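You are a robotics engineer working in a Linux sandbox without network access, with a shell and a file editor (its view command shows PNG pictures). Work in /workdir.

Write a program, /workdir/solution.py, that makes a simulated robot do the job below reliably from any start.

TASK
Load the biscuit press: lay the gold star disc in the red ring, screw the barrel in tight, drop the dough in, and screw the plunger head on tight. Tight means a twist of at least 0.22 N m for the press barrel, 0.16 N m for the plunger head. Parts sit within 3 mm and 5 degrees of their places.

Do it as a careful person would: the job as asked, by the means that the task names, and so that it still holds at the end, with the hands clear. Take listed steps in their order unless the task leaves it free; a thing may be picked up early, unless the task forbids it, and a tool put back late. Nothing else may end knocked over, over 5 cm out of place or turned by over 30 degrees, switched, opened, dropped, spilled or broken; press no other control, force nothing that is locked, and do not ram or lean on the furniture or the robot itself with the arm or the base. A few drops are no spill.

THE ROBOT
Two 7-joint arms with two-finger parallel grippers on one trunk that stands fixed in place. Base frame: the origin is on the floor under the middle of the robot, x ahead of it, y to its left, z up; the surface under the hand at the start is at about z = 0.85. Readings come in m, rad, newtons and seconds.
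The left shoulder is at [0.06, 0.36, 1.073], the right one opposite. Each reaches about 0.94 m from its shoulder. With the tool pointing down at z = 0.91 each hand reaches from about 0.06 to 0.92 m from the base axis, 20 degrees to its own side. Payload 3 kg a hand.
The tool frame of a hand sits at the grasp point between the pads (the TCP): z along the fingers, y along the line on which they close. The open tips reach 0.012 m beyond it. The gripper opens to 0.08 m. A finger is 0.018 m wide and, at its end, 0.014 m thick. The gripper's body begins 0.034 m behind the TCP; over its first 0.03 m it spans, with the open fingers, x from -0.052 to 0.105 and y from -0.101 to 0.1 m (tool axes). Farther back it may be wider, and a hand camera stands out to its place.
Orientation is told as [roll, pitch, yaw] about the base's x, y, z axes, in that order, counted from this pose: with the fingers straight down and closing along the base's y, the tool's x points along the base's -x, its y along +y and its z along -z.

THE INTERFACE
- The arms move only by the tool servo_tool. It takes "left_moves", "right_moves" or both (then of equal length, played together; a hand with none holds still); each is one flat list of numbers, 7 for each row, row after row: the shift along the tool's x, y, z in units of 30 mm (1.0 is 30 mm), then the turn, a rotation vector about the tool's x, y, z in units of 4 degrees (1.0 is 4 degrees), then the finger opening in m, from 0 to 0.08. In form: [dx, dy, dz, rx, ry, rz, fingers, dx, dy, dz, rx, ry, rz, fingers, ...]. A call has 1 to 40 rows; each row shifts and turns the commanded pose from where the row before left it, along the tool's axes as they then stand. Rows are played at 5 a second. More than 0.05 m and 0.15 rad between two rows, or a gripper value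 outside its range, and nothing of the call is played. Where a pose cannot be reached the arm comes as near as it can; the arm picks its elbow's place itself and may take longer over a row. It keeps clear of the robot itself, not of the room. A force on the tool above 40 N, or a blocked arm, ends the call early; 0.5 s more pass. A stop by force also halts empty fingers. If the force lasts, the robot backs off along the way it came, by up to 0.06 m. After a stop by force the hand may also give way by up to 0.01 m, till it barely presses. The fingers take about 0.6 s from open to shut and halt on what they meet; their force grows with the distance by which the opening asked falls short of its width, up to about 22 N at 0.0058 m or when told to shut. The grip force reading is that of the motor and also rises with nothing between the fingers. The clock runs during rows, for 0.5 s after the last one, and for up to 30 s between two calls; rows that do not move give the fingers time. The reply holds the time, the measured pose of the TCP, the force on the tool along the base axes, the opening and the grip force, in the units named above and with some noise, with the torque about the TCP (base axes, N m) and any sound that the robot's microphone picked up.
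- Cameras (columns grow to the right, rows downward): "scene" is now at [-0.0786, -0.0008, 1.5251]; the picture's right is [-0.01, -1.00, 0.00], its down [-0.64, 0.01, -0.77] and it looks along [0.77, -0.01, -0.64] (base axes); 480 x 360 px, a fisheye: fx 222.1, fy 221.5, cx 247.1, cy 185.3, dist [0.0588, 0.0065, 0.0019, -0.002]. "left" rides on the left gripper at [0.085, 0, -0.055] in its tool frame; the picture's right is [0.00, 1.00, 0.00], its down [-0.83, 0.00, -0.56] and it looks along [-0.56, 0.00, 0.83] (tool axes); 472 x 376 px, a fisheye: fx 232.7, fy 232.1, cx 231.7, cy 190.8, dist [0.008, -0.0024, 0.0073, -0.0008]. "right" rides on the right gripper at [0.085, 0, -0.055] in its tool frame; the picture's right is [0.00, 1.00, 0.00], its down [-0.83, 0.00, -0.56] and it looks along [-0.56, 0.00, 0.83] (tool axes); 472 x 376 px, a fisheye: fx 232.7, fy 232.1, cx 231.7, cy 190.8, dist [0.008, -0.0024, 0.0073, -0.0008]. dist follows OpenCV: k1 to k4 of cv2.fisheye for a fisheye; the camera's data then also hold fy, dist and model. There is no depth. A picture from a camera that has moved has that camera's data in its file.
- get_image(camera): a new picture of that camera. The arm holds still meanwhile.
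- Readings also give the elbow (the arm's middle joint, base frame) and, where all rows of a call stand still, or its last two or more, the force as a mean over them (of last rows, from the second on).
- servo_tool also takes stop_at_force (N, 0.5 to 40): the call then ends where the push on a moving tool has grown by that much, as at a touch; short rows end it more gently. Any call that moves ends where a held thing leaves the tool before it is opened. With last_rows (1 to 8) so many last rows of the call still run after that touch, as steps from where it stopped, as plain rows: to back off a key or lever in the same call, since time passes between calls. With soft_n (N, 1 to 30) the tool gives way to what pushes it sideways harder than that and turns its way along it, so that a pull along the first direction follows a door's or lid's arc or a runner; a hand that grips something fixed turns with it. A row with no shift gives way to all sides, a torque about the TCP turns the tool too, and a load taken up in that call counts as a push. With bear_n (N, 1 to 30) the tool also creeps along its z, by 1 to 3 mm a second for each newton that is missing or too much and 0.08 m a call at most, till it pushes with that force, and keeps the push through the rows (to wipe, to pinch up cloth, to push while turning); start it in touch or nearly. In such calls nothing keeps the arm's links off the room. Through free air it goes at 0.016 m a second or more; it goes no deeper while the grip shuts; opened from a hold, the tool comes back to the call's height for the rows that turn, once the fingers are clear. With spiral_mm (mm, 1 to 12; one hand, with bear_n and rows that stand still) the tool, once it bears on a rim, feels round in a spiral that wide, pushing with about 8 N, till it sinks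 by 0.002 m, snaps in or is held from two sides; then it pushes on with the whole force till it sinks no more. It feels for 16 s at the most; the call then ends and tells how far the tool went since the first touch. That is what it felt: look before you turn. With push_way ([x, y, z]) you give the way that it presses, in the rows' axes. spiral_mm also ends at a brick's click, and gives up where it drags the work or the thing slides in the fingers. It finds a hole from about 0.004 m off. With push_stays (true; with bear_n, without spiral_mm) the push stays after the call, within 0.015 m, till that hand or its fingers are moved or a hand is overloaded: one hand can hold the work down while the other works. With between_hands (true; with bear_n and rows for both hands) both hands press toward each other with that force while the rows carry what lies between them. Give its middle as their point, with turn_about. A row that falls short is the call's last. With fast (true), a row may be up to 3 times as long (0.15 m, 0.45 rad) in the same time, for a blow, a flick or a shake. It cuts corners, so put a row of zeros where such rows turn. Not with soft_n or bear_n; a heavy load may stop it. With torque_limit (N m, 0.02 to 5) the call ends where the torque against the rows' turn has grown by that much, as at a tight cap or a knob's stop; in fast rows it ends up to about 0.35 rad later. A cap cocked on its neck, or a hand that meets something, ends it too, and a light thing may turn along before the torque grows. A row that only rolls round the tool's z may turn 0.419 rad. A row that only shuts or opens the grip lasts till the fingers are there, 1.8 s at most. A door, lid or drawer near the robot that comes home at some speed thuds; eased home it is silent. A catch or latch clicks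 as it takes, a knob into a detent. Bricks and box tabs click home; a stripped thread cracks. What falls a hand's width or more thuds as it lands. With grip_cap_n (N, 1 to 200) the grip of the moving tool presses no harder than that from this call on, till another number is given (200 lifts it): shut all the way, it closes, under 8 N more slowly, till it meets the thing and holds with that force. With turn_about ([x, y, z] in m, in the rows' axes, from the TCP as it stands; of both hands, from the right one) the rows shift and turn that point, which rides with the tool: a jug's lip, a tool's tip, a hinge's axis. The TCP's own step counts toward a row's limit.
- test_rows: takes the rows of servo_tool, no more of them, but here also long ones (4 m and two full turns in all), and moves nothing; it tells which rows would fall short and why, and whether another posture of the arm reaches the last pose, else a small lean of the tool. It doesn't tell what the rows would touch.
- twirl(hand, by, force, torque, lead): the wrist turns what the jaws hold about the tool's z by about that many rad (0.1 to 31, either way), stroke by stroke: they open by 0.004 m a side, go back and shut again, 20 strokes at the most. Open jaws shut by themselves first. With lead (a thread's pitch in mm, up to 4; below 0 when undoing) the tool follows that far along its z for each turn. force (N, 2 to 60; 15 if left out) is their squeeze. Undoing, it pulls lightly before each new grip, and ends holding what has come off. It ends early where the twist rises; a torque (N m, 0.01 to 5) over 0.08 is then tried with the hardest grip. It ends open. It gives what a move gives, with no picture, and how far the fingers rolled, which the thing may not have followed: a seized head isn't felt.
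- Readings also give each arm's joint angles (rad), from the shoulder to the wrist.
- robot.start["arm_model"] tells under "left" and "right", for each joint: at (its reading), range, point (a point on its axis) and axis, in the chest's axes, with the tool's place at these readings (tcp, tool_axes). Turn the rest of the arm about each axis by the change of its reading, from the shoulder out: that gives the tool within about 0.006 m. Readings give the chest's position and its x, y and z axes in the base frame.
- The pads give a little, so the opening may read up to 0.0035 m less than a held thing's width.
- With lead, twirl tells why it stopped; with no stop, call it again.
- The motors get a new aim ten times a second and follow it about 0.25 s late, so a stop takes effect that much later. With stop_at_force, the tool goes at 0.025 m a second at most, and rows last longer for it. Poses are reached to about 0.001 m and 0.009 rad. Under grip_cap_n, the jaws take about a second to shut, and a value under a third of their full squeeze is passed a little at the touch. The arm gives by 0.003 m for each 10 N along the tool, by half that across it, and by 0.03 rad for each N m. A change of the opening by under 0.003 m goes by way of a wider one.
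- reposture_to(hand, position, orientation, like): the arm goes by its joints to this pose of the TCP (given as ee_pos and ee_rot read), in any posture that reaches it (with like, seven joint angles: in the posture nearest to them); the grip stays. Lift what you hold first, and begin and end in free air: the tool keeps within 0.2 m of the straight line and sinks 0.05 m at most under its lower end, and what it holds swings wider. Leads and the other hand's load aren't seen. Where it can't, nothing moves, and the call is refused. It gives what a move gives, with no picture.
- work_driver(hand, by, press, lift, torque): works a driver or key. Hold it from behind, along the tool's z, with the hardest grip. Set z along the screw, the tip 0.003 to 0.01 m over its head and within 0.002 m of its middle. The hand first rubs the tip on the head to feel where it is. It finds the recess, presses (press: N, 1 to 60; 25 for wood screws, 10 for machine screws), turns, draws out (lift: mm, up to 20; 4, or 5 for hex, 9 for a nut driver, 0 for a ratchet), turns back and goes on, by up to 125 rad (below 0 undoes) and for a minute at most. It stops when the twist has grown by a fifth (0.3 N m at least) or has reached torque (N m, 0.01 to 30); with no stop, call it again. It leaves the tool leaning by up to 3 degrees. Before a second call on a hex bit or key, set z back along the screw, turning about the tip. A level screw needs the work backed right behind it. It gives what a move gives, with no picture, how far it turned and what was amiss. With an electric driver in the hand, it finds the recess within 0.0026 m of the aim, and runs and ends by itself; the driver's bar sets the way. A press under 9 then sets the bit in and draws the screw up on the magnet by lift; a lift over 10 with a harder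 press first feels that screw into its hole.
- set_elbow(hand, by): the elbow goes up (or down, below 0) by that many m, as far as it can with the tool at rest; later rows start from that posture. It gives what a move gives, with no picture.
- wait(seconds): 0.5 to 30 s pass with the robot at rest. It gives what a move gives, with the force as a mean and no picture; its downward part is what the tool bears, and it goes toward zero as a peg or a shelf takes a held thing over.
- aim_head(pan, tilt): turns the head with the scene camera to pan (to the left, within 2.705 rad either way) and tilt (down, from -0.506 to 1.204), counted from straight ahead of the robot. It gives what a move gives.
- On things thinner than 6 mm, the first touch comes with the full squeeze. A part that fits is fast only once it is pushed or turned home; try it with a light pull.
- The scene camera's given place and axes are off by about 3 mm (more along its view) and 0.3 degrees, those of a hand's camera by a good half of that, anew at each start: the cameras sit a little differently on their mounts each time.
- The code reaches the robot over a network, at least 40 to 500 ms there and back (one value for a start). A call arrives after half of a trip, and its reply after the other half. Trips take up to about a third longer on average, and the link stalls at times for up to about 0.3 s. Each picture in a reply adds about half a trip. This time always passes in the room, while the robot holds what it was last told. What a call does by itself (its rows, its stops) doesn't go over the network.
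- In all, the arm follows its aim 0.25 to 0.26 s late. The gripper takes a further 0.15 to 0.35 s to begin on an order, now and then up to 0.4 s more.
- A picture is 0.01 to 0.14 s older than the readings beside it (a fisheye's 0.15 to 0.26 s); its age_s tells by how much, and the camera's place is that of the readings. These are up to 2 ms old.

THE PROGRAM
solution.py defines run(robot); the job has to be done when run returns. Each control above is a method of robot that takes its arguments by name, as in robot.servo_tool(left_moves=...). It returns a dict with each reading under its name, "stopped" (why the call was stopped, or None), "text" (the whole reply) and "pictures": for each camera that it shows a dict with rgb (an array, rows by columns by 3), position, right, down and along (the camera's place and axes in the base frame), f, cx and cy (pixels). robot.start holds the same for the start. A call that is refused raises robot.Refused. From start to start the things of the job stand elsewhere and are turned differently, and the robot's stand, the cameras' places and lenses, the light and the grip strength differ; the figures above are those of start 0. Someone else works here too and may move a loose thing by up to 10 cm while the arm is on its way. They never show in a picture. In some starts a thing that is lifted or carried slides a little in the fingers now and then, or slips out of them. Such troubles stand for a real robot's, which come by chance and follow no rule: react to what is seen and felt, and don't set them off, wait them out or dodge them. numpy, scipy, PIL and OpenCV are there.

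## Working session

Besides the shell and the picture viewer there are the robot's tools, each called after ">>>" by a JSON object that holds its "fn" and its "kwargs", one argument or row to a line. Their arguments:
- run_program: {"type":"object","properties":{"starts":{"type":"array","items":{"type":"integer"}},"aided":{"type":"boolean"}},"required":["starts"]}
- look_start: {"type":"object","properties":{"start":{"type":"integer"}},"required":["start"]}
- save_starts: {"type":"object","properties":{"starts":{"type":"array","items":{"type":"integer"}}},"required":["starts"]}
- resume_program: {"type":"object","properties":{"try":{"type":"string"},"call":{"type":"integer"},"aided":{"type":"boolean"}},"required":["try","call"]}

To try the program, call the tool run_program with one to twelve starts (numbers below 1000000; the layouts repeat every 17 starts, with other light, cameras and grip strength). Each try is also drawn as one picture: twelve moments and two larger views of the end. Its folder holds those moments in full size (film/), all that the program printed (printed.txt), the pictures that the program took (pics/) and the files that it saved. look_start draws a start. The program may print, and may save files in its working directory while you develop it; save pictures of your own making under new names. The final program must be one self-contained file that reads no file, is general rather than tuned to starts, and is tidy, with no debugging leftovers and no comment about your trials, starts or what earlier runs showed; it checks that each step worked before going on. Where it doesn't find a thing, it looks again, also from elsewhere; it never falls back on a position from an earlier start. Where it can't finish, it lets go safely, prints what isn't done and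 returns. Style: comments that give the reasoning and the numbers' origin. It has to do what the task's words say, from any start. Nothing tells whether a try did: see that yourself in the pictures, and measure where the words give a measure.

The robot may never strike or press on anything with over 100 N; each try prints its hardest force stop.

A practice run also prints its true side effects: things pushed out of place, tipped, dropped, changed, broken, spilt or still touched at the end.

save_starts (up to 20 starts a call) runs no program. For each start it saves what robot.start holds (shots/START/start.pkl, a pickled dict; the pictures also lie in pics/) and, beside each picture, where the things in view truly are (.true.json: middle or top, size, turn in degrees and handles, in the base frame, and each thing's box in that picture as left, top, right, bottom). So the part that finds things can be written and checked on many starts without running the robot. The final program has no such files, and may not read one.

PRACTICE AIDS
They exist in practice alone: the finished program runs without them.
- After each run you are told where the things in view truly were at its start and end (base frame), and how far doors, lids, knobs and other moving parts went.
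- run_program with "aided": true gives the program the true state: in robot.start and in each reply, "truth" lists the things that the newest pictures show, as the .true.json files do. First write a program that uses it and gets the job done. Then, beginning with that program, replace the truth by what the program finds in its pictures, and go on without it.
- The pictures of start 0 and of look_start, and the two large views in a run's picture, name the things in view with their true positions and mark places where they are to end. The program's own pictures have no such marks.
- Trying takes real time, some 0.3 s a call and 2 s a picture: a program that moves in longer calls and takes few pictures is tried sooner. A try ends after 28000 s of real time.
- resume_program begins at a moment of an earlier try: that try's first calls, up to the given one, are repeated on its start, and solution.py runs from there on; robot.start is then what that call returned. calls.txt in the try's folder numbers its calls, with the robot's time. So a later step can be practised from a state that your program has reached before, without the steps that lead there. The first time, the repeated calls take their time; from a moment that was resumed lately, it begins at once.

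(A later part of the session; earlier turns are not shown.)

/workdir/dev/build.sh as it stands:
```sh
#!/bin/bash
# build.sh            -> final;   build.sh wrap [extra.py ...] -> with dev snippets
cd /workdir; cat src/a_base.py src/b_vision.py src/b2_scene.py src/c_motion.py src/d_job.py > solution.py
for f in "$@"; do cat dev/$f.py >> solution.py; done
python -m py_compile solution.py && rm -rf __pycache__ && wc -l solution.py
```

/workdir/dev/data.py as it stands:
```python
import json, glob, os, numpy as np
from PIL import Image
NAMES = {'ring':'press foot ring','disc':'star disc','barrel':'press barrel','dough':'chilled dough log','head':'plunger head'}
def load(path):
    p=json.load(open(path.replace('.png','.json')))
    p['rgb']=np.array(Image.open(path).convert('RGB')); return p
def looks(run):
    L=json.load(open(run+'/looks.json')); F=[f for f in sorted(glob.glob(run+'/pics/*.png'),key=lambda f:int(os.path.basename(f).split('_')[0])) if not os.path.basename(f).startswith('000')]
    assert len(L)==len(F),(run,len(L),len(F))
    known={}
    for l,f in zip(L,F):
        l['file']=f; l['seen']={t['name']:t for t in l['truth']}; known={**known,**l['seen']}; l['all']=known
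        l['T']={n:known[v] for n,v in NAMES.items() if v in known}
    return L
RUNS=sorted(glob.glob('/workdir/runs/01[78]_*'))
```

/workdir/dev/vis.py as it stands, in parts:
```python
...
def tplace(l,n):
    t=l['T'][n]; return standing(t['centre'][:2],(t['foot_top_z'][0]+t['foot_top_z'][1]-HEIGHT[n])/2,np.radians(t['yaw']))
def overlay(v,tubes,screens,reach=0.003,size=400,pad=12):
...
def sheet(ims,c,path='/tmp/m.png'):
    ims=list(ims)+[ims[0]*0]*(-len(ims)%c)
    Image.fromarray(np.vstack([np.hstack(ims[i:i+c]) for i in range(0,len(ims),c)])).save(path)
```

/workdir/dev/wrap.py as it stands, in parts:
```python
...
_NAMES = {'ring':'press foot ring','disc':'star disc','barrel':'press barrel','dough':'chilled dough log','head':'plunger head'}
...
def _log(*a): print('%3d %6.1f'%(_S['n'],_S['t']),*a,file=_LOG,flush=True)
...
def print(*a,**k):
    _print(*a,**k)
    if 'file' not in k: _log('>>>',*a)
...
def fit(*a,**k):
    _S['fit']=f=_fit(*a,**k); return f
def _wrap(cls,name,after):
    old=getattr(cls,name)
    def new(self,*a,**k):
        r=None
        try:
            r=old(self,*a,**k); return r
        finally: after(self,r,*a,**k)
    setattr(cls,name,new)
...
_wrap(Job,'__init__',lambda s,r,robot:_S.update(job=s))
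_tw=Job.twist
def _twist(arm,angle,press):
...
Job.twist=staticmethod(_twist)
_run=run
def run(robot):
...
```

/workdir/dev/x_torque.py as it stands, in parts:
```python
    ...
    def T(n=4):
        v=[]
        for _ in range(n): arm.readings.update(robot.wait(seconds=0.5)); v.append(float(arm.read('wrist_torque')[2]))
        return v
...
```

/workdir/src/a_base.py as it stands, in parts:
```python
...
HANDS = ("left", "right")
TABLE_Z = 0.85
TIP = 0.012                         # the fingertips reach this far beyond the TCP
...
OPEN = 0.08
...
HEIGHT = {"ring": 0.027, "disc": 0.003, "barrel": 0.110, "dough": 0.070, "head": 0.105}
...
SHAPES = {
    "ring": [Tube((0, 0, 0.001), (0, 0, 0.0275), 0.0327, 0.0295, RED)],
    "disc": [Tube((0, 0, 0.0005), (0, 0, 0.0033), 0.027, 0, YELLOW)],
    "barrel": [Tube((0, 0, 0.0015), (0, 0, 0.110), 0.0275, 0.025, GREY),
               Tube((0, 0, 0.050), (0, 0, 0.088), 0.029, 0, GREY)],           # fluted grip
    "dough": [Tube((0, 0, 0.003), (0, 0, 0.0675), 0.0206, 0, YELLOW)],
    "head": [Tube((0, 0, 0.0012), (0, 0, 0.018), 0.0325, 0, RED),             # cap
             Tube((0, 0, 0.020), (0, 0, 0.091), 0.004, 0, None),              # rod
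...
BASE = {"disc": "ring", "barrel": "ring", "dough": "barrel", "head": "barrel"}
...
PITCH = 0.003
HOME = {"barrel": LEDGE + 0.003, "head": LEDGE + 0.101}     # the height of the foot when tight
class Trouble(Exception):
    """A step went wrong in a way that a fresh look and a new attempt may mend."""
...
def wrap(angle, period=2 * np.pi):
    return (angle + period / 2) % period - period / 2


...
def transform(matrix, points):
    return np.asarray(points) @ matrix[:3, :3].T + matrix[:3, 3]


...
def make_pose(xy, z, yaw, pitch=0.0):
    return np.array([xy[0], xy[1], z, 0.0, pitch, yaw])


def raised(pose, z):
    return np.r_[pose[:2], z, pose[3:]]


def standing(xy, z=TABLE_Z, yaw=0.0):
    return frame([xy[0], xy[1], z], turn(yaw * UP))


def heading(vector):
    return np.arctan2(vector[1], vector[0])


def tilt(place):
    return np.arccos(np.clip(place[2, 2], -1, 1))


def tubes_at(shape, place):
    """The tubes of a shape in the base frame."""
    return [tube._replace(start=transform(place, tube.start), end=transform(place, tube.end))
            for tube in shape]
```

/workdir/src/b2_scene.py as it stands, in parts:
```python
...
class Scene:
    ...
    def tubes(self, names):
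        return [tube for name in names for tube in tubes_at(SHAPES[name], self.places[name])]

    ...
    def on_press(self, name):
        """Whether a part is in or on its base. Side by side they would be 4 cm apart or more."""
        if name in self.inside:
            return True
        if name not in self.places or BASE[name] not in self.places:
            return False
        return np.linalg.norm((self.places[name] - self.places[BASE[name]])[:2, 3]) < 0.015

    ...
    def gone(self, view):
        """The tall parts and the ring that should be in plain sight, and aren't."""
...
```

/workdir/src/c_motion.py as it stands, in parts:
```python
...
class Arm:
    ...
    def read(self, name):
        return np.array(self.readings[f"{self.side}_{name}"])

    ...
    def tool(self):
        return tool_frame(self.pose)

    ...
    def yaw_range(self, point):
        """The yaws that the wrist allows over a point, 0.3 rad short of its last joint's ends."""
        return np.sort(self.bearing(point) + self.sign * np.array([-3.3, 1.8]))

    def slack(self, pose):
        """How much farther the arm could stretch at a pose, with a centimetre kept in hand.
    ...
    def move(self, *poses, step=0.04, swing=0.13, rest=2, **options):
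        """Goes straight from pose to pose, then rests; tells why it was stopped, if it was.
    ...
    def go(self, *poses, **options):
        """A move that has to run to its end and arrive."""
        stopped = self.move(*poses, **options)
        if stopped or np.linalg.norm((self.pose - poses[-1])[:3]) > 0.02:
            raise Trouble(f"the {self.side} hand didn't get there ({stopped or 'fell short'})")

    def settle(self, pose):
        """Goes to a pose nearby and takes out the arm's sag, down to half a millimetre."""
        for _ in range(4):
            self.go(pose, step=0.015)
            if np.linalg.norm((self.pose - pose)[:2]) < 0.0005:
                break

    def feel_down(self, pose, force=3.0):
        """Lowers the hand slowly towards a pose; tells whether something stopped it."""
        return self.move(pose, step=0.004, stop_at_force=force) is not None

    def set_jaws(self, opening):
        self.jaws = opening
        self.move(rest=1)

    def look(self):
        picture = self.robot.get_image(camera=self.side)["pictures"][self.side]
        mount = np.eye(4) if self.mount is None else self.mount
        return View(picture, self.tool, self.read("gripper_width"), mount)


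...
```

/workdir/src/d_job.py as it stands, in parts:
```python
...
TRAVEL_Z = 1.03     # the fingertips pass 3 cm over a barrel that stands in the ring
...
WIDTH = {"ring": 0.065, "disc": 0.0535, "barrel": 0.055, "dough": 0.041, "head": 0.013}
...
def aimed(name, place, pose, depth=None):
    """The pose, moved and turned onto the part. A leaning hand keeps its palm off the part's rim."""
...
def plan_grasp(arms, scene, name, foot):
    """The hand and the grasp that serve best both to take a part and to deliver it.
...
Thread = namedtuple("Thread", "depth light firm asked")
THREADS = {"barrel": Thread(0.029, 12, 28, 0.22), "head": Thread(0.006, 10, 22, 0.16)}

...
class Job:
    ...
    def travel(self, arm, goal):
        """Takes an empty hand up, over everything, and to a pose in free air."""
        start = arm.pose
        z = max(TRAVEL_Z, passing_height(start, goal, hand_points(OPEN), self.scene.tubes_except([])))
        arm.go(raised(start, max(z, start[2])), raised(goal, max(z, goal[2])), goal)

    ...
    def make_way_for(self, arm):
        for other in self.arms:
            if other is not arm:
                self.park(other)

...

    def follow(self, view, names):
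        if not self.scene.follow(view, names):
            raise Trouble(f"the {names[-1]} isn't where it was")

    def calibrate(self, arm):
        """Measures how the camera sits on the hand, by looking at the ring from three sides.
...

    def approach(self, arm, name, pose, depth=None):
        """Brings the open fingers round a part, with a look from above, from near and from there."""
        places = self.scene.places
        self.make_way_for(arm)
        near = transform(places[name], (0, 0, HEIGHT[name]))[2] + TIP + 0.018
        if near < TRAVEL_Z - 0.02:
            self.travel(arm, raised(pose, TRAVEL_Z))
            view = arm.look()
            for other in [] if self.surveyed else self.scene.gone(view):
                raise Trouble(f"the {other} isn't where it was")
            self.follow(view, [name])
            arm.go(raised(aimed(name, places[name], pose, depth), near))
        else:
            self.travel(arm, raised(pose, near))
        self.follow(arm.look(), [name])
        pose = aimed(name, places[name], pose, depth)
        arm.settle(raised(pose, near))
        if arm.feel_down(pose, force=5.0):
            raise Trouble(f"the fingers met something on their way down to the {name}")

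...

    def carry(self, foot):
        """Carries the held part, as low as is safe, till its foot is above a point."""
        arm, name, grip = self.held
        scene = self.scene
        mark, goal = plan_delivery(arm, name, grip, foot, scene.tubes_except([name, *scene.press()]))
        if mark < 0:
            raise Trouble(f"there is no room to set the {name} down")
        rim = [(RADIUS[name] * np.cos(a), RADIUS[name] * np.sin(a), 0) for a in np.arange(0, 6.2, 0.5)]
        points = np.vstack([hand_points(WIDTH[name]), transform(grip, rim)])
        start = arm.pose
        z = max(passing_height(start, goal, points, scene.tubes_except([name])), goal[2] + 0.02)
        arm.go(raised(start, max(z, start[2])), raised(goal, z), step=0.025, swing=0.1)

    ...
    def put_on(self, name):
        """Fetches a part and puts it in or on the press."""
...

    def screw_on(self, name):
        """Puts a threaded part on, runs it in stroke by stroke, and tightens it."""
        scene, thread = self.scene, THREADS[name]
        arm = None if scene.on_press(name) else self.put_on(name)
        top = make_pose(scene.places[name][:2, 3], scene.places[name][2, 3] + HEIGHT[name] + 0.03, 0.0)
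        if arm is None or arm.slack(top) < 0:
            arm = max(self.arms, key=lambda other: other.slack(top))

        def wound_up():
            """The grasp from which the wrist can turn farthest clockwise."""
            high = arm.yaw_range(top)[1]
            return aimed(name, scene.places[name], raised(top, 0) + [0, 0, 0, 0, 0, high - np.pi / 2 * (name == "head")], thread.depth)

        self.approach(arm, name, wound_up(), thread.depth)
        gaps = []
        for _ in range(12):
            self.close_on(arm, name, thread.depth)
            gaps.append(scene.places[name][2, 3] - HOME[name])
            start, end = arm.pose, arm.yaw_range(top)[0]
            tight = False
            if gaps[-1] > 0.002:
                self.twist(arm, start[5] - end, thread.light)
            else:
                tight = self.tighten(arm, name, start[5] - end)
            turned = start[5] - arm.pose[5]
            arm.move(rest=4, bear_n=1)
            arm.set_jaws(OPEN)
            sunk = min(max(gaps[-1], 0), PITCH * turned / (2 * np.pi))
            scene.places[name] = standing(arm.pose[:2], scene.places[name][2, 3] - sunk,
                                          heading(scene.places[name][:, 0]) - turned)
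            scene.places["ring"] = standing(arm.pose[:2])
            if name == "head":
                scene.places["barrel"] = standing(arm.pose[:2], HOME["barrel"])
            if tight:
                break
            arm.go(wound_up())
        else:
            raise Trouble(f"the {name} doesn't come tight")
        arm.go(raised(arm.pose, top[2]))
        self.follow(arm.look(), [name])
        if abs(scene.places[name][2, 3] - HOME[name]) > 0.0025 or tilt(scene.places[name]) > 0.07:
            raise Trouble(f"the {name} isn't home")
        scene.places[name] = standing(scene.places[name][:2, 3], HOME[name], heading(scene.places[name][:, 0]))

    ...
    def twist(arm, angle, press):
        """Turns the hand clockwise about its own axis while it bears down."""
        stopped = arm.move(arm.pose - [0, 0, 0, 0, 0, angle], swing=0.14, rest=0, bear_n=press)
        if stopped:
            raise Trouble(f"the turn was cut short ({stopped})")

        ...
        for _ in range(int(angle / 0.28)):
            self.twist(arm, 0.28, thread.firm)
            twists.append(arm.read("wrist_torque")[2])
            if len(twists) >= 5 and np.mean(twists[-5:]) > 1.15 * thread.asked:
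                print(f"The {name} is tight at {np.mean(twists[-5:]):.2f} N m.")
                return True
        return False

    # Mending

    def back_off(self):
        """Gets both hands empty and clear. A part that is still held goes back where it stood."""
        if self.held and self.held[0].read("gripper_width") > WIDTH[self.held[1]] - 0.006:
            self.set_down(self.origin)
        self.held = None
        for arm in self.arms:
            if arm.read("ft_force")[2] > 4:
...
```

```bash
cd /workdir && python - <<'E'
s=open('src/d_job.py').read()
a=s.index('    def approach(self'); b=s.index('    def carry(self')
s=s[:a]+'''    def grasp(self, arm, name, pose, depth=None):
        """Shuts the jaws on a part, after a look from above and one from just over it."""
        places = self.scene.places
        near = max(map(top_of, self.scene.tubes([name]))) + TIP + 0.018
        self.make_way_for(arm)
        self.travel(arm, raised(aimed(name, places[name], pose, depth), max(near, TRAVEL_Z)))
        view = arm.look()
        for other in [] if self.surveyed else self.scene.gone(view):
            raise Trouble(f"the {other} isn't where it was")
        self.follow(view, [name])
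        if near < TRAVEL_Z - 0.03:
            arm.go(raised(aimed(name, places[name], arm.pose, depth), near))
            self.follow(arm.look(), [name])
        pose = aimed(name, places[name], np.r_[pose[:5], arm.pose[5]], depth)
        arm.settle(raised(pose, near))
        if arm.feel_down(pose, force=5.0):
            raise Trouble(f"the fingers met something on their way down to the {name}")
        arm.settle(pose)
        arm.set_jaws(0.0)
        if abs(arm.read("gripper_width") - WIDTH[name]) > 0.005:
            raise Trouble(f"the jaws didn't close on the {name} as they should")

    def pick(self, name, foot):
        """Takes a part that is to go with its foot to a point."""
        arm, pose = plan_grasp(self.arms, self.scene, name, foot)
        if arm.mount is None:
            self.calibrate(arm)
        self.grasp(arm, name, pose)
        self.origin = self.scene.places[name][:3, 3]
        self.held = arm, name, np.linalg.inv(arm.tool) @ self.scene.places[name]
        return arm

'''+s[b:]
a=s.index('    def screw_on(self'); b=s.index('    # Mending')
s=s[:a]+'''    def screw_on(self, name):
        """Puts a threaded part on, runs it in stroke by stroke, and tightens it."""
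        scene = self.scene
        if not scene.on_press(name):
            self.put_on(name)
        above = make_pose(scene.places[name][:2, 3], HOME[name] + HEIGHT[name] + 0.035, 0.0)
        arm = max(self.arms, key=lambda arm: arm.slack(above))
        for _ in range(12):
            if self.stroke(arm, name):
                break
        else:
            raise Trouble(f"the {name} doesn't come tight")
        self.follow(arm.look(), [name])
        if abs(scene.places[name][2, 3] - HOME[name]) > 0.0025 or tilt(scene.places[name]) > 0.07:
            raise Trouble(f"the {name} isn't home")
        scene.line_up(name, scene.places[name][:2, 3], HOME[name])

    def stroke(self, arm, name):
        """Turns a part in as far as the wrist goes in one grip; tells whether it came tight."""
        scene, thread = self.scene, THREADS[name]
        end, start = arm.yaw_range(scene.places[name][:, 3])
        # The head's handle has its say in the yaw, by up to a quarter turn either way.
        self.grasp(arm, name, make_pose((0, 0), 0, start - np.pi / 2 * (name == "head")), thread.depth)
        start, foot, tight = arm.pose[5], scene.places[name][2, 3], False
        if foot > HOME[name] + 0.002:
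            arm.twist(start - end, thread.light)
        else:
            # The press comes on by steps, as the pads may slide down till the palm bears.
            for press in range(thread.light + 4, thread.firm + 1, 4):
                arm.move(rest=3, bear_n=press)
            tight = arm.twist(start - end - 0.5, thread.firm, torque_limit=1.3 * thread.asked)
            if tight:
                arm.move(rest=3, bear_n=thread.firm - 8)
                arm.twist(0.4, thread.firm)
        turned = start - arm.pose[5]
        arm.move(rest=4, bear_n=1)
        arm.set_jaws(OPEN)
        scene.line_up(name, arm.pose[:2], max(HOME[name], foot - PITCH * turned / (2 * np.pi)), -turned)
        arm.go(raised(arm.pose, foot + HEIGHT[name] + TIP + 0.02))
        return tight

'''+s[b:]
s=s.replace('''Thread(0.006, 10, 22, 0.16)''','''Thread(0.006, 10, 22, 0.16)''')
open('src/d_job.py','w').write(s)
s=open('src/c_motion.py').read()
s=s.replace('''    def set_jaws(self''','''    def twist(self, angle, press, **limit):
        """Turns the hand clockwise while it bears down; tells whether a torque limit ended it."""
        stopped = self.move(self.pose - [0, 0, 0, 0, 0, angle], swing=0.14, rest=0, bear_n=press, **limit)
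        if stopped and "torque" not in stopped:
            raise Trouble(f"the turn was cut short ({stopped})")
        return bool(stopped)

    def set_jaws(self''')
open('src/c_motion.py','w').write(s)
s=open('src/b2_scene.py').read()
s=s.replace('''    def follow(self''','''    def line_up(self, name, xy, foot, turned=0.0):
        """Notes where a part on the press now is, and with it the parts under it."""
        self.places[name] = standing(xy, foot, heading(self.places[name][:, 0]) + turned)
        if name != "ring":
            self.line_up(BASE[name], xy, HOME.get(BASE[name], TABLE_Z))

    def follow(self''')
open('src/b2_scene.py','w').write(s)
s=open('dev/wrap.py').read()
a=s.index('_tw=Job.twist'); b=s.index('_run=run')
s=s[:a]+'''_wrap(Arm,'twist',lambda arm,r,angle,press,**k:_log('twist %.2f %d'%(angle,press),k,r,arm.pose[:3],'q7',arm.read('joint angles')[6],'F',arm.read('ft_force'),'T',arm.read('wrist_torque')[2]))
def _rel():
    t=_S['truth']
    y=[t.get(_NAMES[n],{}).get('yaw',0) or 0 for n in ('ring','barrel','head')]; return 'rel b-r %d h-b %d'%((y[1]-y[0])%360,(y[2]-y[1])%360)
_wrap(Job,'screw_on',lambda s,r,n:_log('SCREWED',n,_rel()))
_wrap(Job,'grasp',lambda s,r,a,n,*k:n in HOME and s.scene.on_press(n) and _log('   before stroke',_rel()))
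'''+s[b:]
open('dev/wrap.py','w').write(s)
E
cat > dev/t_model.py <<'E'
from vis import *
def scr(l,skip): return [t for k in l['T'] if k not in skip for t in tubes_at(SHAPES[k],tplace(l,k))]
D=[]
for r in RUNS:
    L=looks(r); M={}
    for h in HANDS:
        ls=[l for l in L if l['tag']=='calib' and l['cam']==h]; pl=tplace(ls[0],'ring')
        M[h]=fit([view(l) for l in ls],tubes_at(SHAPES['ring'],pl),scr(ls[0],['ring']),pl,[.01,.01,0,0,0,0],mount_spread=[.002,.002,.003,.003,.003,.003]).mount
    for l in L:
        if l['cam']=='scene' or ' ' not in l['tag']: continue
        tag,n=l['tag'].split()
        if l['T'][n]['tilt']>0 or np.linalg.norm(np.array(l['pose'][:2])-l['T'][n]['centre'][:2])>0.01: continue
        if tag=='approach' and l['pose'][2]-l['T'][n]['foot_top_z'][1]>0.02: D.append((n,l,view(l,M[l['cam']]),standing(l['T'][n]['centre'][:2],.872 if n=='disc' else .85,np.radians(l['T'][n]['yaw']))))
def test(n,shape):
    E=[]
    for k,l,v,pl in D:
        if k!=n: continue
        f=fit([v],tubes_at(shape,pl),scr(l,[n]),pl,[.005,.005,.003,.03,.03,.1*(n=='head')]); q=f.shift@pl
        E.append(np.r_[v.tool[:3,:3].T@(transform(q,(0,0,HEIGHT[n]))-transform(pl,(0,0,HEIGHT[n])))*1000*[1,1,-1],np.degrees(tilt(q)),f.support])
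    E=np.array(E); return 'mean %s sd %s'%(E.mean(0),E.std(0))
def mod(n,i,**k): s=list(SHAPES[n]); s[i]=s[i]._replace(**k); return s
for n in ('barrel','disc','head','dough','ring'): print(n,test(n,SHAPES[n]))
for k in ({'bore':.0252},{'radius':.0277},{'radius':.0277,'bore':.0252},{'end':(0,0,.1105)}): print(k,test('barrel',mod('barrel',0,**k)))
for k in ({'radius':.0292},{'radius':.0288}): print(k,test('barrel',mod('barrel',1,**k)))
for k in ({'radius':.0272},{'radius':.0273,'end':(0,0,.003)}): print(k,test('disc',mod('disc',0,**k)))
for k in ({'radius':.0208},{'start':(0,0,.0015)}): print(k,test('dough',mod('dough',0,**k)))
for k in ({'radius':.0323},{'radius':.0327}): print(k,test('head',mod('head',0,**k)))
E
cd dev && python t_model.py
```

```text
barrel mean [0.23 0.05 0.48 0.56 0.87] sd [0.67 0.57 0.63 0.33 0.02]
disc mean [-0.09  0.09  0.73  0.77  1.  ] sd [0.77 0.43 0.58 0.25 0.  ]
head mean [-0.51 -0.07 -0.75  0.44  0.84] sd [1.44 0.52 1.42 0.4  0.06]
dough mean [0.95 0.23 0.82 1.29 0.96] sd [0.71 0.61 0.53 0.39 0.04]
ring mean [0.18 0.23 0.34 0.65 0.94] sd [0.63 0.56 0.29 0.34 0.05]
{'bore': 0.0252} mean [-0.3   0.05 -0.15  0.57  0.87] sd [0.68 0.58 0.66 0.4  0.02]
{'radius': 0.0277} mean [0.16 0.05 0.37 0.58 0.87] sd [0.63 0.57 0.65 0.31 0.02]
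{'radius': 0.0277, 'bore': 0.0252} mean [-0.37  0.05 -0.24  0.57  0.87] sd [0.63 0.57 0.68 0.38 0.02]
{'end': (0, 0, 0.1105)} mean [ 0.22  0.05 -0.03  0.57  0.87] sd [0.67 0.57 0.64 0.33 0.02]
{'radius': 0.0292} mean [0.17 0.05 0.41 0.53 0.87] sd [0.66 0.57 0.61 0.31 0.02]
{'radius': 0.0288} mean [0.27 0.05 0.54 0.58 0.87] sd [0.67 0.57 0.66 0.35 0.02]
{'radius': 0.0272} mean [-0.65  0.09 -0.17  0.87  1.  ] sd [0.8  0.43 0.42 0.31 0.  ]
{'radius': 0.0273, 'end': (0, 0, 0.003)} mean [-0.82  0.09 -0.29  0.83  1.  ] sd [0.78 0.43 0.4  0.3  0.  ]
{'radius': 0.0208} mean [ 0.19  0.22 -0.28  1.14  0.96] sd [0.75 0.61 0.69 0.4  0.04]
{'start': (0, 0, 0.0015)} mean [1.08 0.23 0.83 1.74 0.96] sd [0.73 0.62 0.54 0.45 0.04]
{'radius': 0.0323} mean [ 0.17 -0.07  0.13  0.57  0.83] sd [1.66 0.52 1.43 0.49 0.06]
{'radius': 0.0327} mean [-1.15 -0.06 -1.56  0.44  0.84] sd [1.61 0.53 1.44 0.44 0.05]
```

```bash
cd /workdir && sed -i 's/Tube((0, 0, 0.0033), 0.027, 0/X/; s/(0, 0, 0.0033), 0.027, 0, YELLOW/(0, 0, 0.0033), 0.0271, 0, YELLOW/; s/(0, 0, 0.110), 0.0275, 0.025, GREY/(0, 0, 0.110), 0.0276, 0.0251, GREY/; s/0.0675), 0.0206, 0/0.0675), 0.0208, 0/; s/0.018), 0.0325, 0, RED/0.018), 0.0324, 0, RED/' src/a_base.py && cd dev && sed -i '/^for k in (/d; /^for n in (/d' t_model.py && cat > /tmp/t.py <<'E'
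exec(open('t_model.py').read())
ims=[]
for k,l,v,pl in D:
    if k!='head': continue
    n=k; f=fit([v],tubes_at(SHAPES[n],pl),scr(l,[n]),pl,[.005,.005,.003,.03,.03,.1]); q=f.shift@pl
    e=v.tool[:3,:3].T@(transform(q,(0,0,HEIGHT[n]))-transform(pl,(0,0,HEIGHT[n])))*1000*[1,1,-1]
    print('%.3f'%l['pose'][2],e,'%.2f'%f.support,end=' | ')
    if len(ims)<6 and abs(e[2])>1.2: ims.append(overlay(v,tubes_at(SHAPES[n],pl),scr(l,[n])))
sheet(ims,3)
E
PYTHONPATH=. python /tmp/t.py
```

```text
Traceback (most recent call last):
  File "/tmp/t.py", line 1, in <module>
    exec(open('t_model.py').read())
    ~~~~^^^^^^^^^^^^^^^^^^^^^^^^^^^
  File "<string>", line 1, in <module>
  File "/workdir/dev/vis.py", line 3, in <module>
    exec(''.join(open(f).read() for f in ['/workdir/src/'+n+'.py' for n in ('a_base','b_vision','b2_scene','c_motion','d_job')] if _g.glob(f)))
    ~~~~^^^^^^^^^^^^^^^^^^^^^^^^^^^^^^^^^^^^^^^^^^^^^^^^^^^^^^^^^^^^^^^^^^^^^^^^^^^^^^^^^^^^^^^^^^^^^^^^^^^^^^^^^^^^^^^^^^^^^^^^^^^^^^^^^^^^^^^
  File "<string>", line 12, in <module>
ModuleNotFoundError: No module named 'cv2'
```

View /tmp/m.png

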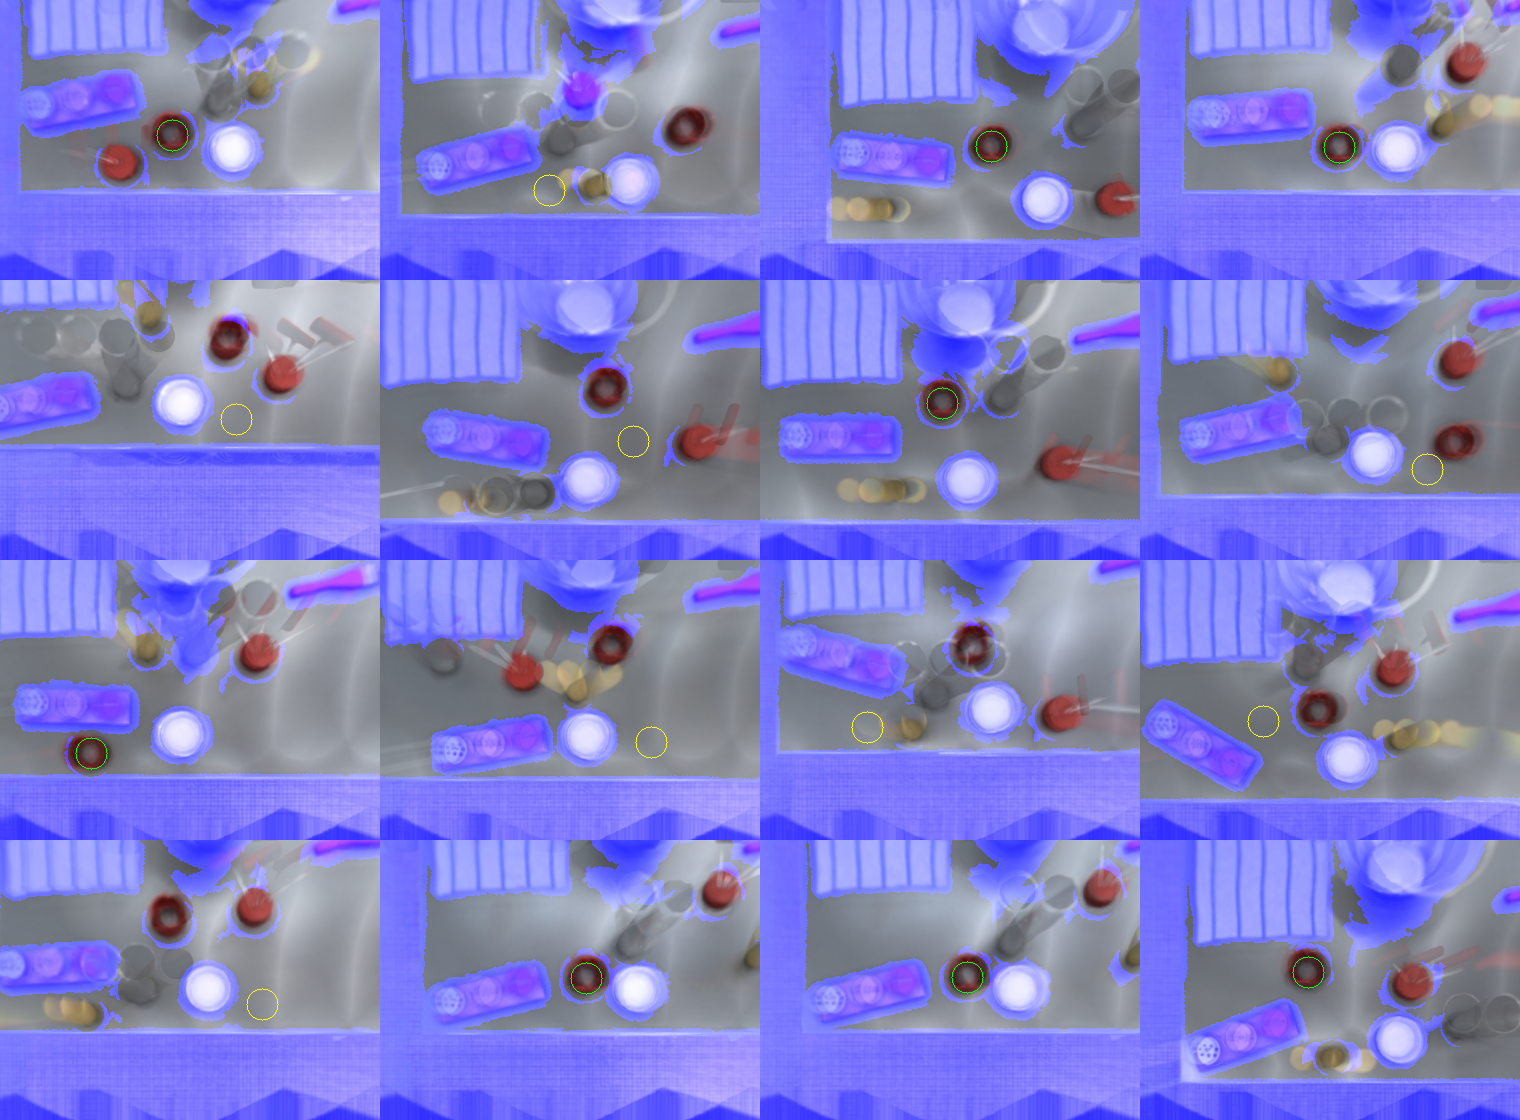

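```bash
cd /workdir/dev && cp /tmp/t.py t_tmp.py && python t_tmp.py
```

```text
1.029 [0.24 0.25 0.54] 0.86 | 0.984 [0.22 0.85 1.02] 0.84 | 1.030 [-0.5   0.16 -0.3 ] 0.81 | 0.985 [0.84 0.27 0.73] 0.91 | 1.030 [-0.7  -0.71 -0.06] 0.74 | 0.985 [-0.79 -0.54  0.82] 0.88 | 1.030 [ 2.19 -0.03  0.27] 0.77 | 0.985 [2.29 0.55 0.92] 0.89 | 1.026 [ 0.05  0.38 -0.4 ] 0.81 | 0.983 [0.58 0.12 0.9 ] 0.90 | 1.030 [-0.31  0.42 -1.13] 0.84 | 0.987 [0.19 0.77 0.26] 0.89 | 1.030 [-0.26 -0.26 -1.47] 0.79 | 0.986 [-0.37 -0.17 -0.3 ] 0.91 | 1.030 [-0.62 -0.09 -1.41] 0.85 | 0.985 [-0.07  0.34 -0.21] 0.93 | 1.030 [-0.01 -0.54 -2.48] 0.84 | 0.987 [-0.24 -0.61 -0.19] 0.85 | 1.032 [ 0.43 -0.81 -0.97] 0.76 | 0.987 [ 0.26 -0.58  0.12] 0.87 | 1.028 [ 2.65 -0.53  0.41] 0.77 | 1.029 [ 2.77 -0.08  0.65] 0.80 | 0.982 [ 1.06 -0.07  1.25] 0.91 | 1.030 [-0.21  0.25  0.04] 0.80 | 0.985 [0.19 0.43 0.88] 0.89 | 1.026 [-2.89 -0.6  -4.43] 0.70 | 1.029 [-4.24 -0.8  -5.18] 0.76 | 0.984 [-0.18 -0.5  -0.86] 0.79 | 1.031 [-0.21 -0.5   0.4 ] 0.82 | 0.986 [ 0.83 -0.52  0.89] 0.91 | 1.030 [-3.28 -0.74  0.89] 0.77 | 0.985 [ 0.48 -0.69  1.14] 0.92 | 1.030 [-1.38  0.61 -1.23] 0.75 | 1.032 [-4.14  0.86 -2.39] 0.74 | 0.986 [-0.26  0.77  0.11] 0.87 | 
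```

```bash
cd /workdir && sed -i 's/0.018), 0.0324, 0, RED/0.018), 0.0325, 0, RED/' src/a_base.py && dev/build.sh wrap
```

```text
1230 solution.py
```

>>> {"fn": "run_program", "kwargs": {
  "starts": [7,4,14],
  "aided": true
}}

```text
start 7: the program ran to its end; ended at 661 s after 342 calls; force stops 2, the hardest at 40 N; side effects: none; picture: runs/021_start7/film.png
truly, at the start (base frame, m): press foot ring middle [0.791, -0.073, 0.863], turned -15.0 degrees; star disc middle [0.668, 0.306, 0.873], turned -78.0 degrees; chilled dough log middle [0.842, 0.08, 0.885], turned 139.0 degrees; press barrel middle [0.712, 0.129, 0.905], turned 12.0 degrees; plunger head middle [0.723, -0.179, 0.902], turned -123.0 degrees; flower disc middle [0.654, 0.376, 0.873], turned -78.0 degrees; disc stand middle [0.668, 0.306, 0.861], turned -78.0 degrees; ribbon disc middle [0.683, 0.235, 0.873], turned -78.0 degrees; dough dish middle [0.668, 0.015, 0.857], turned -90.0 degrees; pastry brush middle [0.97, -0.3, 0.855], turned -78.0 degrees
truly, at the end (base frame, m): press foot ring middle [0.65, -0.083, 0.863], turned -171.0 degrees; chilled dough log middle [0.65, -0.083, 0.9], turned 128.0 degrees; press barrel middle [0.65, -0.083, 0.92], turned -163.0 degrees; plunger head middle [0.65, -0.083, 1.016], turned 165.0 degrees; flower disc middle [0.654, 0.376, 0.873], turned -78.0 degrees; disc stand middle [0.668, 0.306, 0.861], turned -78.0 degrees; ribbon disc middle [0.683, 0.235, 0.873], turned -78.0 degrees
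Done: find the parts and set the ring up
Done: lay the star disc in the ring
Looking again, because the turn was cut short (stopped in row 34 (right hand): the force on the tool passed its limit at 40 N (the readings are from after the stop); the commanded pose is now the measured one).
Looking again, because the turn was cut short (stopped in row 3 (right hand): the force on the tool passed its limit at 40 N (the readings are from after the stop); the commanded pose is now the measured one).
Done: screw the barrel in tight
Done: drop the dough in
Done: screw the plunger head on tight

start 4: the program ran to its end; ended at 588 s after 286 calls; force stops 0; side effects: none; picture: runs/021_start4/film.png
truly, at the start (base frame, m): press foot ring middle [0.659, -0.227, 0.863], turned 6.0 degrees; star disc middle [0.598, 0.186, 0.873], turned -75.0 degrees; chilled dough log middle [0.545, -0.049, 0.885], turned -133.0 degrees; press barrel middle [0.636, 0.02, 0.905], turned 68.0 degrees; plunger head middle [0.73, -0.02, 0.902], turned -168.0 degrees; ribbon disc middle [0.617, 0.117, 0.873], turned -75.0 degrees; flower disc middle [0.58, 0.256, 0.873], turned -75.0 degrees; disc stand middle [0.598, 0.186, 0.861], turned -75.0 degrees; dough dish middle [0.554, -0.116, 0.857], turned -85.0 degrees; drying cloth middle [0.902, 0.189, 0.851]
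truly, at the end (base frame, m): press foot ring middle [0.652, -0.08, 0.863], turned -51.0 degrees; star disc middle [0.651, -0.08, 0.863], turned 146.0 degrees; chilled dough log middle [0.65, -0.077, 0.9], turned -175.0 degrees; press barrel middle [0.652, -0.08, 0.92], turned -75.0 degrees; plunger head middle [0.652, -0.08, 1.016], turned 173.0 degrees; flower disc middle [0.58, 0.256, 0.873], turned -75.0 degrees; disc stand middle [0.598, 0.186, 0.861], turned -75.0 degrees; dough dish middle [0.554, -0.116, 0.857], turned -85.0 degrees; ribbon disc middle [0.617, 0.117, 0.873], turned -75.0 degrees
Done: find the parts and set the ring up
Done: lay the star disc in the ring
Done: screw the barrel in tight
Done: drop the dough in
Done: screw the plunger head on tight

start 14: the program ran to its end; ended at 728 s after 360 calls; force stops 0; side effects: none; picture: runs/021_start14/film.png
truly, at the start (base frame, m): press foot ring middle [0.743, -0.046, 0.863], turned -56.0 degrees; star disc middle [0.716, 0.211, 0.873], turned -106.0 degrees; chilled dough log middle [0.58, 0.074, 0.885], turned -96.0 degrees; press barrel middle [0.651, 0.029, 0.905], turned -93.0 degrees; plunger head middle [0.609, -0.218, 0.902], turned 6.0 degrees; dough dish middle [0.618, -0.085, 0.857], turned -90.0 degrees; flower disc middle [0.737, 0.28, 0.873], turned -106.0 degrees; disc stand middle [0.716, 0.211, 0.861], turned -106.0 degrees; ribbon disc middle [0.696, 0.142, 0.873], turned -106.0 degrees
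truly, at the end (base frame, m): press foot ring middle [0.593, 0.166, 0.863], turned -75.0 degrees; press barrel middle [0.593, 0.166, 0.92], turned -179.0 degrees; plunger head middle [0.593, 0.166, 1.016], turned 13.0 degrees; flower disc middle [0.737, 0.28, 0.873], turned -106.0 degrees
Looking again, because the ring isn't where it was.
Done: find the parts and set the ring up
Done: lay the star disc in the ring
Done: screw the barrel in tight
Looking again, because the right hand didn't get there (stopped in row 8 (right hand): the held thing left the tool; the commanded pose is now the measured one).
Done: drop the dough in
Looking again, because the head doesn't go into the barrel.
Done: screw the plunger head on tight
```

```bash
cd /workdir; grep -h "twist\|SCREWED\|before stroke\|follow grasp barrel\|follow grasp head\|screw_on\| | " runs/021_start7/log.txt | cut -c1-150
```

```text
 77  149.7 follow grasp barrel True sup 0.88 sight 0.72 err [-0.1  0.3  0. ] tilt 0.0/0
 79  151.2 follow grasp barrel True sup 0.89 sight 0.73 err [0.  0.3 0. ] tilt 0.0/0
100  187.9 follow grasp barrel True sup 0.94 sight 0.73 err [-0.4 -0.4  0.4] tilt 0.0/0
107  200.2    before stroke rel b-r 15 h-b 243
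108  208.2 twist 5.09 12 {} False [ 0.6425 -0.0931  0.9517] q7 1.611 F [-1.8 -1.5 12.5] T 0.03
114  221.8 follow grasp barrel True sup 0.93 sight 0.67 err [-0.3  0.1  0.1] tilt 0.4/0
121  233.9    before stroke rel b-r 85 h-b 175
122  241.9 twist 5.10 12 {} False [ 0.6423 -0.0929  0.9502] q7 1.571 F [-1.  -1.1 12.6] T -0.01
128  255.5 follow grasp barrel True sup 0.92 sight 0.65 err [0.3 0.9 0.7] tilt 0.5/0
134  266.5    before stroke rel b-r 154 h-b 107
135  274.4 twist 5.10 12 {} False [ 0.6432 -0.0913  0.9476] q7 1.545 F [ 3.3  1.9 11.9] T -0.01
141  287.9 follow grasp barrel True sup 0.93 sight 0.64 err [-0.1  0.2  0.1] tilt 0.3/0
147  298.8    before stroke rel b-r 227 h-b 39
148  306.0       | stopped in row 34 (right hand): the force on the tool passed its limit at 40 N (the readings are from after the stop); the commande
148  306.0 twist 5.09 12 {} None [ 0.6428 -0.0924  0.9454] q7 0.846 F [-1.2 -0.7  1.6] T -0.02
148  306.0 SCREWED barrel rel b-r 12 h-b 285
161  335.5 follow grasp barrel True sup 0.91 sight 0.64 err [0.1 0.7 0.4] tilt 0.6/0
167  346.3    before stroke rel b-r 12 h-b 285
172  352.4       | stopped in row 3 (right hand): the torque grew by the amount asked; the commanded pose is now the measured one
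172  352.4 twist 4.60 28 {'torque_limit': 0.28600000000000003} True [ 0.6472 -0.0918  0.9423] q7 -3.168 F [ 0.4 -0.2  0.2] T -0.01
174  354.9       | stopped in row 3 (right hand): the force on the tool passed its limit at 40 N (the readings are from after the stop); the commanded
174  354.9 twist 0.40 28 {} None [ 0.6506 -0.0911  0.9409] q7 -2.894 F [-0.5 -0.3  1.2] T 0.03
174  354.9 SCREWED barrel rel b-r 9 h-b 317
187  388.4 follow grasp barrel True sup 0.92 sight 0.65 err [-0.3  0.   0.8] tilt 0.3/0
194  400.3    before stroke rel b-r 9 h-b 317
199  406.7       | stopped in row 4 (right hand): the torque grew by the amount asked; the commanded pose is now the measured one
199  406.7 twist 4.61 28 {'torque_limit': 0.28600000000000003} True [ 0.6514 -0.0892  0.9419] q7 -3.004 F [-0.8 -0.1 -0.4] T 0.01
201  409.0 twist 0.40 28 {} False [ 0.6552 -0.089   0.9413] q7 -2.62 F [ 0.2 -1.1 27.2] T 0.18
205  412.9 follow screw_on barrel True sup 0.92 sight 0.67 err [-0.7  0.1  0.2] tilt 0.8/0
205  412.9 SCREWED barrel rel b-r 9 h-b 357
233  463.8 follow grasp head True sup 0.89 sight 0.93 err [0.1 0.9 0.5] tilt 0.0/0
235  465.4 follow grasp head True sup 0.98 sight 0.96 err [-0.2  0.6  0.5] tilt 0.0/0
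258  500.3 follow grasp head True sup 0.93 sight 0.92 err [-0.1  0.2 -0.1] tilt 0.1/0
264  509.6    before stroke rel b-r 9 h-b 321
265  517.2 twist 4.87 10 {} False [ 0.6524 -0.0891  1.0691] q7 1.705 F [2.1 0.2 9.5] T 0.01
270  527.5 follow grasp head True sup 0.95 sight 0.92 err [-0.5  0.4 -0.1] tilt 0.1/0
277  538.0    before stroke rel b-r 8 h-b 43
278  543.2 twist 3.15 10 {} False [ 0.6523 -0.0892  1.0673] q7 1.721 F [-1.1 -2.3  9.9] T 0.02
283  553.3 follow grasp head True sup 0.96 sight 0.92 err [-0.4  0.6 -0.3] tilt 0.3/0
291  565.1    before stroke rel b-r 8 h-b 223
292  570.3 twist 3.14 10 {} False [ 0.6523 -0.0887  1.0657] q7 1.721 F [-1.2 -1.4  9.1] T -0.01
297  581.0 follow grasp head True sup 0.93 sight 0.92 err [-0.1  0.6  0.1] tilt 0.1/0
304  591.9    before stroke rel b-r 8 h-b 48
305  597.1 twist 3.14 10 {} False [ 0.6518 -0.0868  1.0645] q7 1.726 F [-0.9 -2.1  8.7] T -0.02
310  607.4 follow grasp head True sup 0.94 sight 0.92 err [-0.3  0.8 -0.4] tilt 0.2/0
317  617.9    before stroke rel b-r 8 h-b 235
318  623.2 twist 3.14 10 {} False [ 0.651  -0.0847  1.0635] q7 1.726 F [-1.7 -2.1 10.7] T -0.01
323  633.2 follow grasp head True sup 0.95 sight 0.91 err [-0.1 -0.4  0.6] tilt 0.1/0
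331  644.8    before stroke rel b-r 8 h-b 61
335  651.6       | stopped in row 13 (right hand): the torque grew by the amount asked; the commanded pose is now the measured one
335  651.6 twist 2.62 22 {'torque_limit': 0.20800000000000002} True [ 0.6488 -0.0829  1.0617] q7 0.288 F [0.5 0.3 0.7] T 0.07
337  653.9 twist 0.40 22 {} False [ 0.6504 -0.0823  1.061 ] q7 0.67 F [ 0.5  1.3 19.9] T 0.17
341  658.2 follow screw_on head True sup 0.92 sight 0.92 err [-0.7  0.9 -0.4] tilt 0.0/0
341  658.2 SCREWED head rel b-r 8 h-b 328
```

```bash
cd /workdir && grep -n "" runs/021_start14/log.txt | sed -n '1,14p' | cut -c1-170; grep -A32 "PICKED head" runs/021_start14/log.txt | head -60 | cut -c1-150; tail -1 runs/021_start*/log.txt; ls -la --time-style=full-iso runs/021_*/film.png
```

```text
1: 10   14.7 survey [] set() head [ 0.607 -0.218  0.85 ] err [-2.4  0.3  0.5] tilt 0.0/0; barrel [0.649 0.03  0.85 ] err [-1.8  1.2  0. ] tilt 0.0/0; ring [ 0.74  -0.045 
2: 16   40.2 calibrate right sup 0.94 sight 1.00 err [-0.6 -0.4  0.5] tilt 0.0/0 [-0.7  1.8  2.8]
3: 18   46.7 follow grasp ring True sup 0.99 sight 1.00 err [-0.4 -0.8  0.5] tilt 0.0/0
4: 20   49.0 follow grasp ring False sup 0.05 sight 1.00 err [27.6 56.2  0.5] tilt 0.0/0
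5: 20   49.0 >>> Looking again, because the ring isn't where it was.
6: 30   66.8 survey [] set() head [ 0.609 -0.218  0.85 ] err [ 0.2 -0.3  0.5] tilt 0.0/0; barrel [0.651 0.029 0.85 ] err [0.5 0.4 0. ] tilt 0.0/0; ring [ 0.715 -0.103  0.
7: 32   79.8 follow grasp ring True sup 0.89 sight 1.00 err [-0.3 -0.4  0.5] tilt 0.0/0
8: 34   82.0 follow grasp ring True sup 0.91 sight 1.00 err [ 0.4 -0.1  0.5] tilt 0.0/0
9: 36   86.2 feel_down False [ 0.7142 -0.1033  0.8786] foot None
10: 39   90.5 PICKED ring right [ 0.715  -0.1039  0.8796  0.004   0.     -0.195 ] w 0.065 F 36.5
11: 42   99.4 feel_down True [0.5816 0.1729 0.8795] foot [0.5809 0.1736 0.8499]
12: 45  102.2 follow set_up_ring ring True sup 1.00 sight 1.00 err [ 0.2 -0.4  0.5] tilt 0.0/0
13: 52  120.3 calibrate left sup 0.90 sight 1.00 err [ 0.8 -0.4  0.5] tilt 0.0/0 [-0.9  0.2 -0.3]
14: 61  137.0 survey [] set() head [ 0.609 -0.218  0.85 ] err [-0.  -0.3  0.5] tilt 0.0/0; barrel [0.651 0.029 0.85 ] err [ 0.2 -0.2  0. ] tilt 0.0/0; ring [0.581 0.173 0
217  455.9 PICKED head right [ 0.6083 -0.2185  0.9488  0.     -0.002   0.106 ] w 0.013 F 37.1
219  461.4 held head sup 0.96 sight 0.78 err [-1.8 -1.8  2.7] tilt 4.8/5 foot in tool [ 1.7  8.  98.5]
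219  461.4 follow put_on ring+barrel True sup 0.84 sight 0.36 err [-0.5 -1.1  0.4] tilt 0.0/0
224  467.3 held head sup 0.95 sight 0.78 err [-1.9 -1.1  2.7] tilt 0.4/0 foot in tool [ 1.2  8.3 98.5]
224  467.3 follow put_on ring+barrel True sup 0.90 sight 0.28 err [-0.4 -0.8  0.4] tilt 0.0/0
229  474.4 feel_down True [0.5807 0.1678 1.0735] foot [0.5798 0.1677 0.9747]
234  479.6 held head sup 0.96 sight 0.78 err [-1.6 -0.8  2.4] tilt 0.4/0 foot in tool [ 2.2  8.1 98.5]
234  479.6 follow put_on ring+barrel True sup 0.90 sight 0.28 err [-0.6 -0.9  0.4] tilt 0.0/0
236  482.7 feel_down True [0.5847 0.1678 1.0765] foot [0.584  0.1674 0.9777]
238  484.0 held head sup 0.96 sight 0.78 err [-1.6 -1.   3. ] tilt 0.4/0 foot in tool [ 1.4  8.  98.5]
238  484.0 follow put_on ring+barrel True sup 0.89 sight 0.28 err [-0.4 -0.8  0.4] tilt 0.0/0
240  487.1 feel_down True [0.5819 0.1673 1.0737] foot [0.5814 0.1673 0.9749]
242  488.4 held head sup 0.96 sight 0.78 err [-1.3 -0.7  2. ] tilt 0.5/0 foot in tool [ 1.8  7.8 98.5]
242  488.4 follow put_on ring+barrel True sup 0.90 sight 0.29 err [-0.7 -1.1  0.4] tilt 0.0/0
244  491.5 feel_down True [0.5831 0.1682 1.0762] foot [0.5827 0.1677 0.9774]
247  494.1 held head sup 0.94 sight 0.78 err [-1.3 -0.9  2.6] tilt 0.2/0 foot in tool [ 2.7  7.4 98.5]
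247  494.1 follow put_on ring+barrel True sup 0.90 sight 0.28 err [-0.5 -1.4  0.4] tilt 0.0/0
249  497.3 feel_down True [0.5831 0.165  1.0737] foot [0.5825 0.1645 0.9749]
249  497.3 SCREWED head rel b-r 257 h-b 183
249  497.3 >>> Looking again, because the head doesn't go into the barrel.
252  505.9 feel_down True [ 0.6108 -0.2189  0.9516] foot [ 0.6098 -0.2196  0.8528]
264  524.7 survey [] {'disc', 'dough'} head [ 0.612 -0.219  0.85 ] err [ 0.8 -0.3  0.5] tilt 0.0/0; barrel [0.583 0.164 0.866] err [0.4 0.1 0.5] tilt 
266  532.4 follow grasp head True sup 0.84 sight 0.93 err [ 0.3 -0.4  0.5] tilt 0.0/0
268  534.3 follow grasp head True sup 0.92 sight 0.92 err [ 0.  -0.5  0.5] tilt 0.0/0
270  539.1 feel_down False [ 0.6113 -0.2205  0.9473] foot None
272  542.0 PICKED head right [ 0.6111 -0.2193  0.9493  0.      0.      0.201 ] w 0.013 F 36.6
274  547.6 held head sup 0.99 sight 0.77 err [ 0.3 -0.3 -0.7] tilt 0.7/0 foot in tool [ 0.7  0.4 99.3]
274  547.6 follow put_on ring+barrel True sup 0.90 sight 0.30 err [-0.1 -0.3  0.5] tilt 0.0/0
276  549.4 held head sup 1.00 sight 0.77 err [ 0.3  0.5 -0.3] tilt 0.1/1 foot in tool [ 0.4  0.5 99.3]
276  549.4 follow put_on ring+barrel True sup 0.89 sight 0.30 err [ 0.1 -0.   0.5] tilt 0.0/0
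278  552.7 feel_down True [0.5829 0.1636 1.0716] foot [0.5835 0.1642 0.9723]
283  562.5 follow grasp head True sup 0.94 sight 0.92 err [ 0.1 -0.1 -0.2] tilt 0.3/0
288  571.2 feel_down False [0.5833 0.1654 1.071 ] foot None
290  574.0    before stroke rel b-r 257 h-b 183
291  581.1 twist 4.38 10 {} False [0.5846 0.1651 1.0689] q7 -3.341 F [-1.   0.5  8.3] T -0.06
296  592.1 follow grasp head True sup 0.90 sight 0.91 err [ 0.2  0.2 -0.5] tilt 0.2/0
301  600.8 feel_down False [0.5852 0.166  1.0677] foot None
303  603.6    before stroke rel b-r 257 h-b 293
304  608.9 twist 3.15 10 {} False [0.5861 0.1653 1.0675] q7 -3.372 F [-1.9  0.4  8.2] T -0.02
309  619.7 follow grasp head True sup 0.91 sight 0.92 err [-0.   0.5 -0. ] tilt 0.3/0
311  624.3 feel_down False [0.5864 0.1661 1.0675] foot None
315  629.9    before stroke rel b-r 257 h-b 114
316  635.2 twist 3.15 10 {} False [0.5868 0.1661 1.0661] q7 -3.375 F [-2.5  0.7  8.5] T -0.04
321  646.0 follow grasp head True sup 0.91 sight 0.91 err [ 0.1  0.6 -0.6] tilt 0.3/0
323  650.8 feel_down False [0.5868 0.1661 1.0659] foot None
325  653.5    before stroke rel b-r 256 h-b 297
326  658.8 twist 3.15 10 {} False [0.588  0.1671 1.0642] q7 -3.375 F [-2.4 -0.8  9. ] T 0.04
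331  669.8 follow grasp head True sup 0.92 sight 0.92 err [ 0.   0.1 -0.1] tilt 0.2/0
334  675.9 feel_down False [0.5887 0.1667 1.0657] foot None
339  683.0    before stroke rel b-r 257 h-b 118
340  688.3 twist 3.16 10 {} False [0.5879 0.1667 1.063 ] q7 -3.381 F [-1.3  0.9  8.8] T -0.04
345  699.1 follow grasp head True sup 0.88 sight 0.92 err [ 0.3 -0.1 -0.6] tilt 0.2/0
347  703.9 feel_down False [0.5876 0.167  1.0624] foot None
349  706.9    before stroke rel b-r 257 h-b 299
353  714.8       | stopped in row 15 (left hand): the torque grew by the amount asked; the commanded pose is now the measured one
353  714.8 twist 2.64 22 {'torque_limit': 0.20800000000000002} True [0.5912 0.166  1.0623] q7 -2.257 F [ 1.  -0.5 -0.4] T 0.0
355  717.4 twist 0.40 22 {} False [0.5928 0.1661 1.062 ] q7 -2.658 F [-2.3  1.4 20.7] T 0.16
359  721.9 follow screw_on head True sup 0.91 sight 0.91 err [ 0.9 -0.   0.5] tilt 0.2/0
-rw-r--r-- 1 agent agent 1294569 1970-01-01 00:00:00.000000000 +0000 runs/021_start14/film.png
-rw-r--r-- 1 agent agent 1263505 1970-01-01 00:00:00.000000000 +0000 runs/021_start4/film.png
-rw-r--r-- 1 agent agent 1276608 1970-01-01 00:00:00.000000000 +0000 runs/021_start7/film.pngtail: option used in invalid context -- 1
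```

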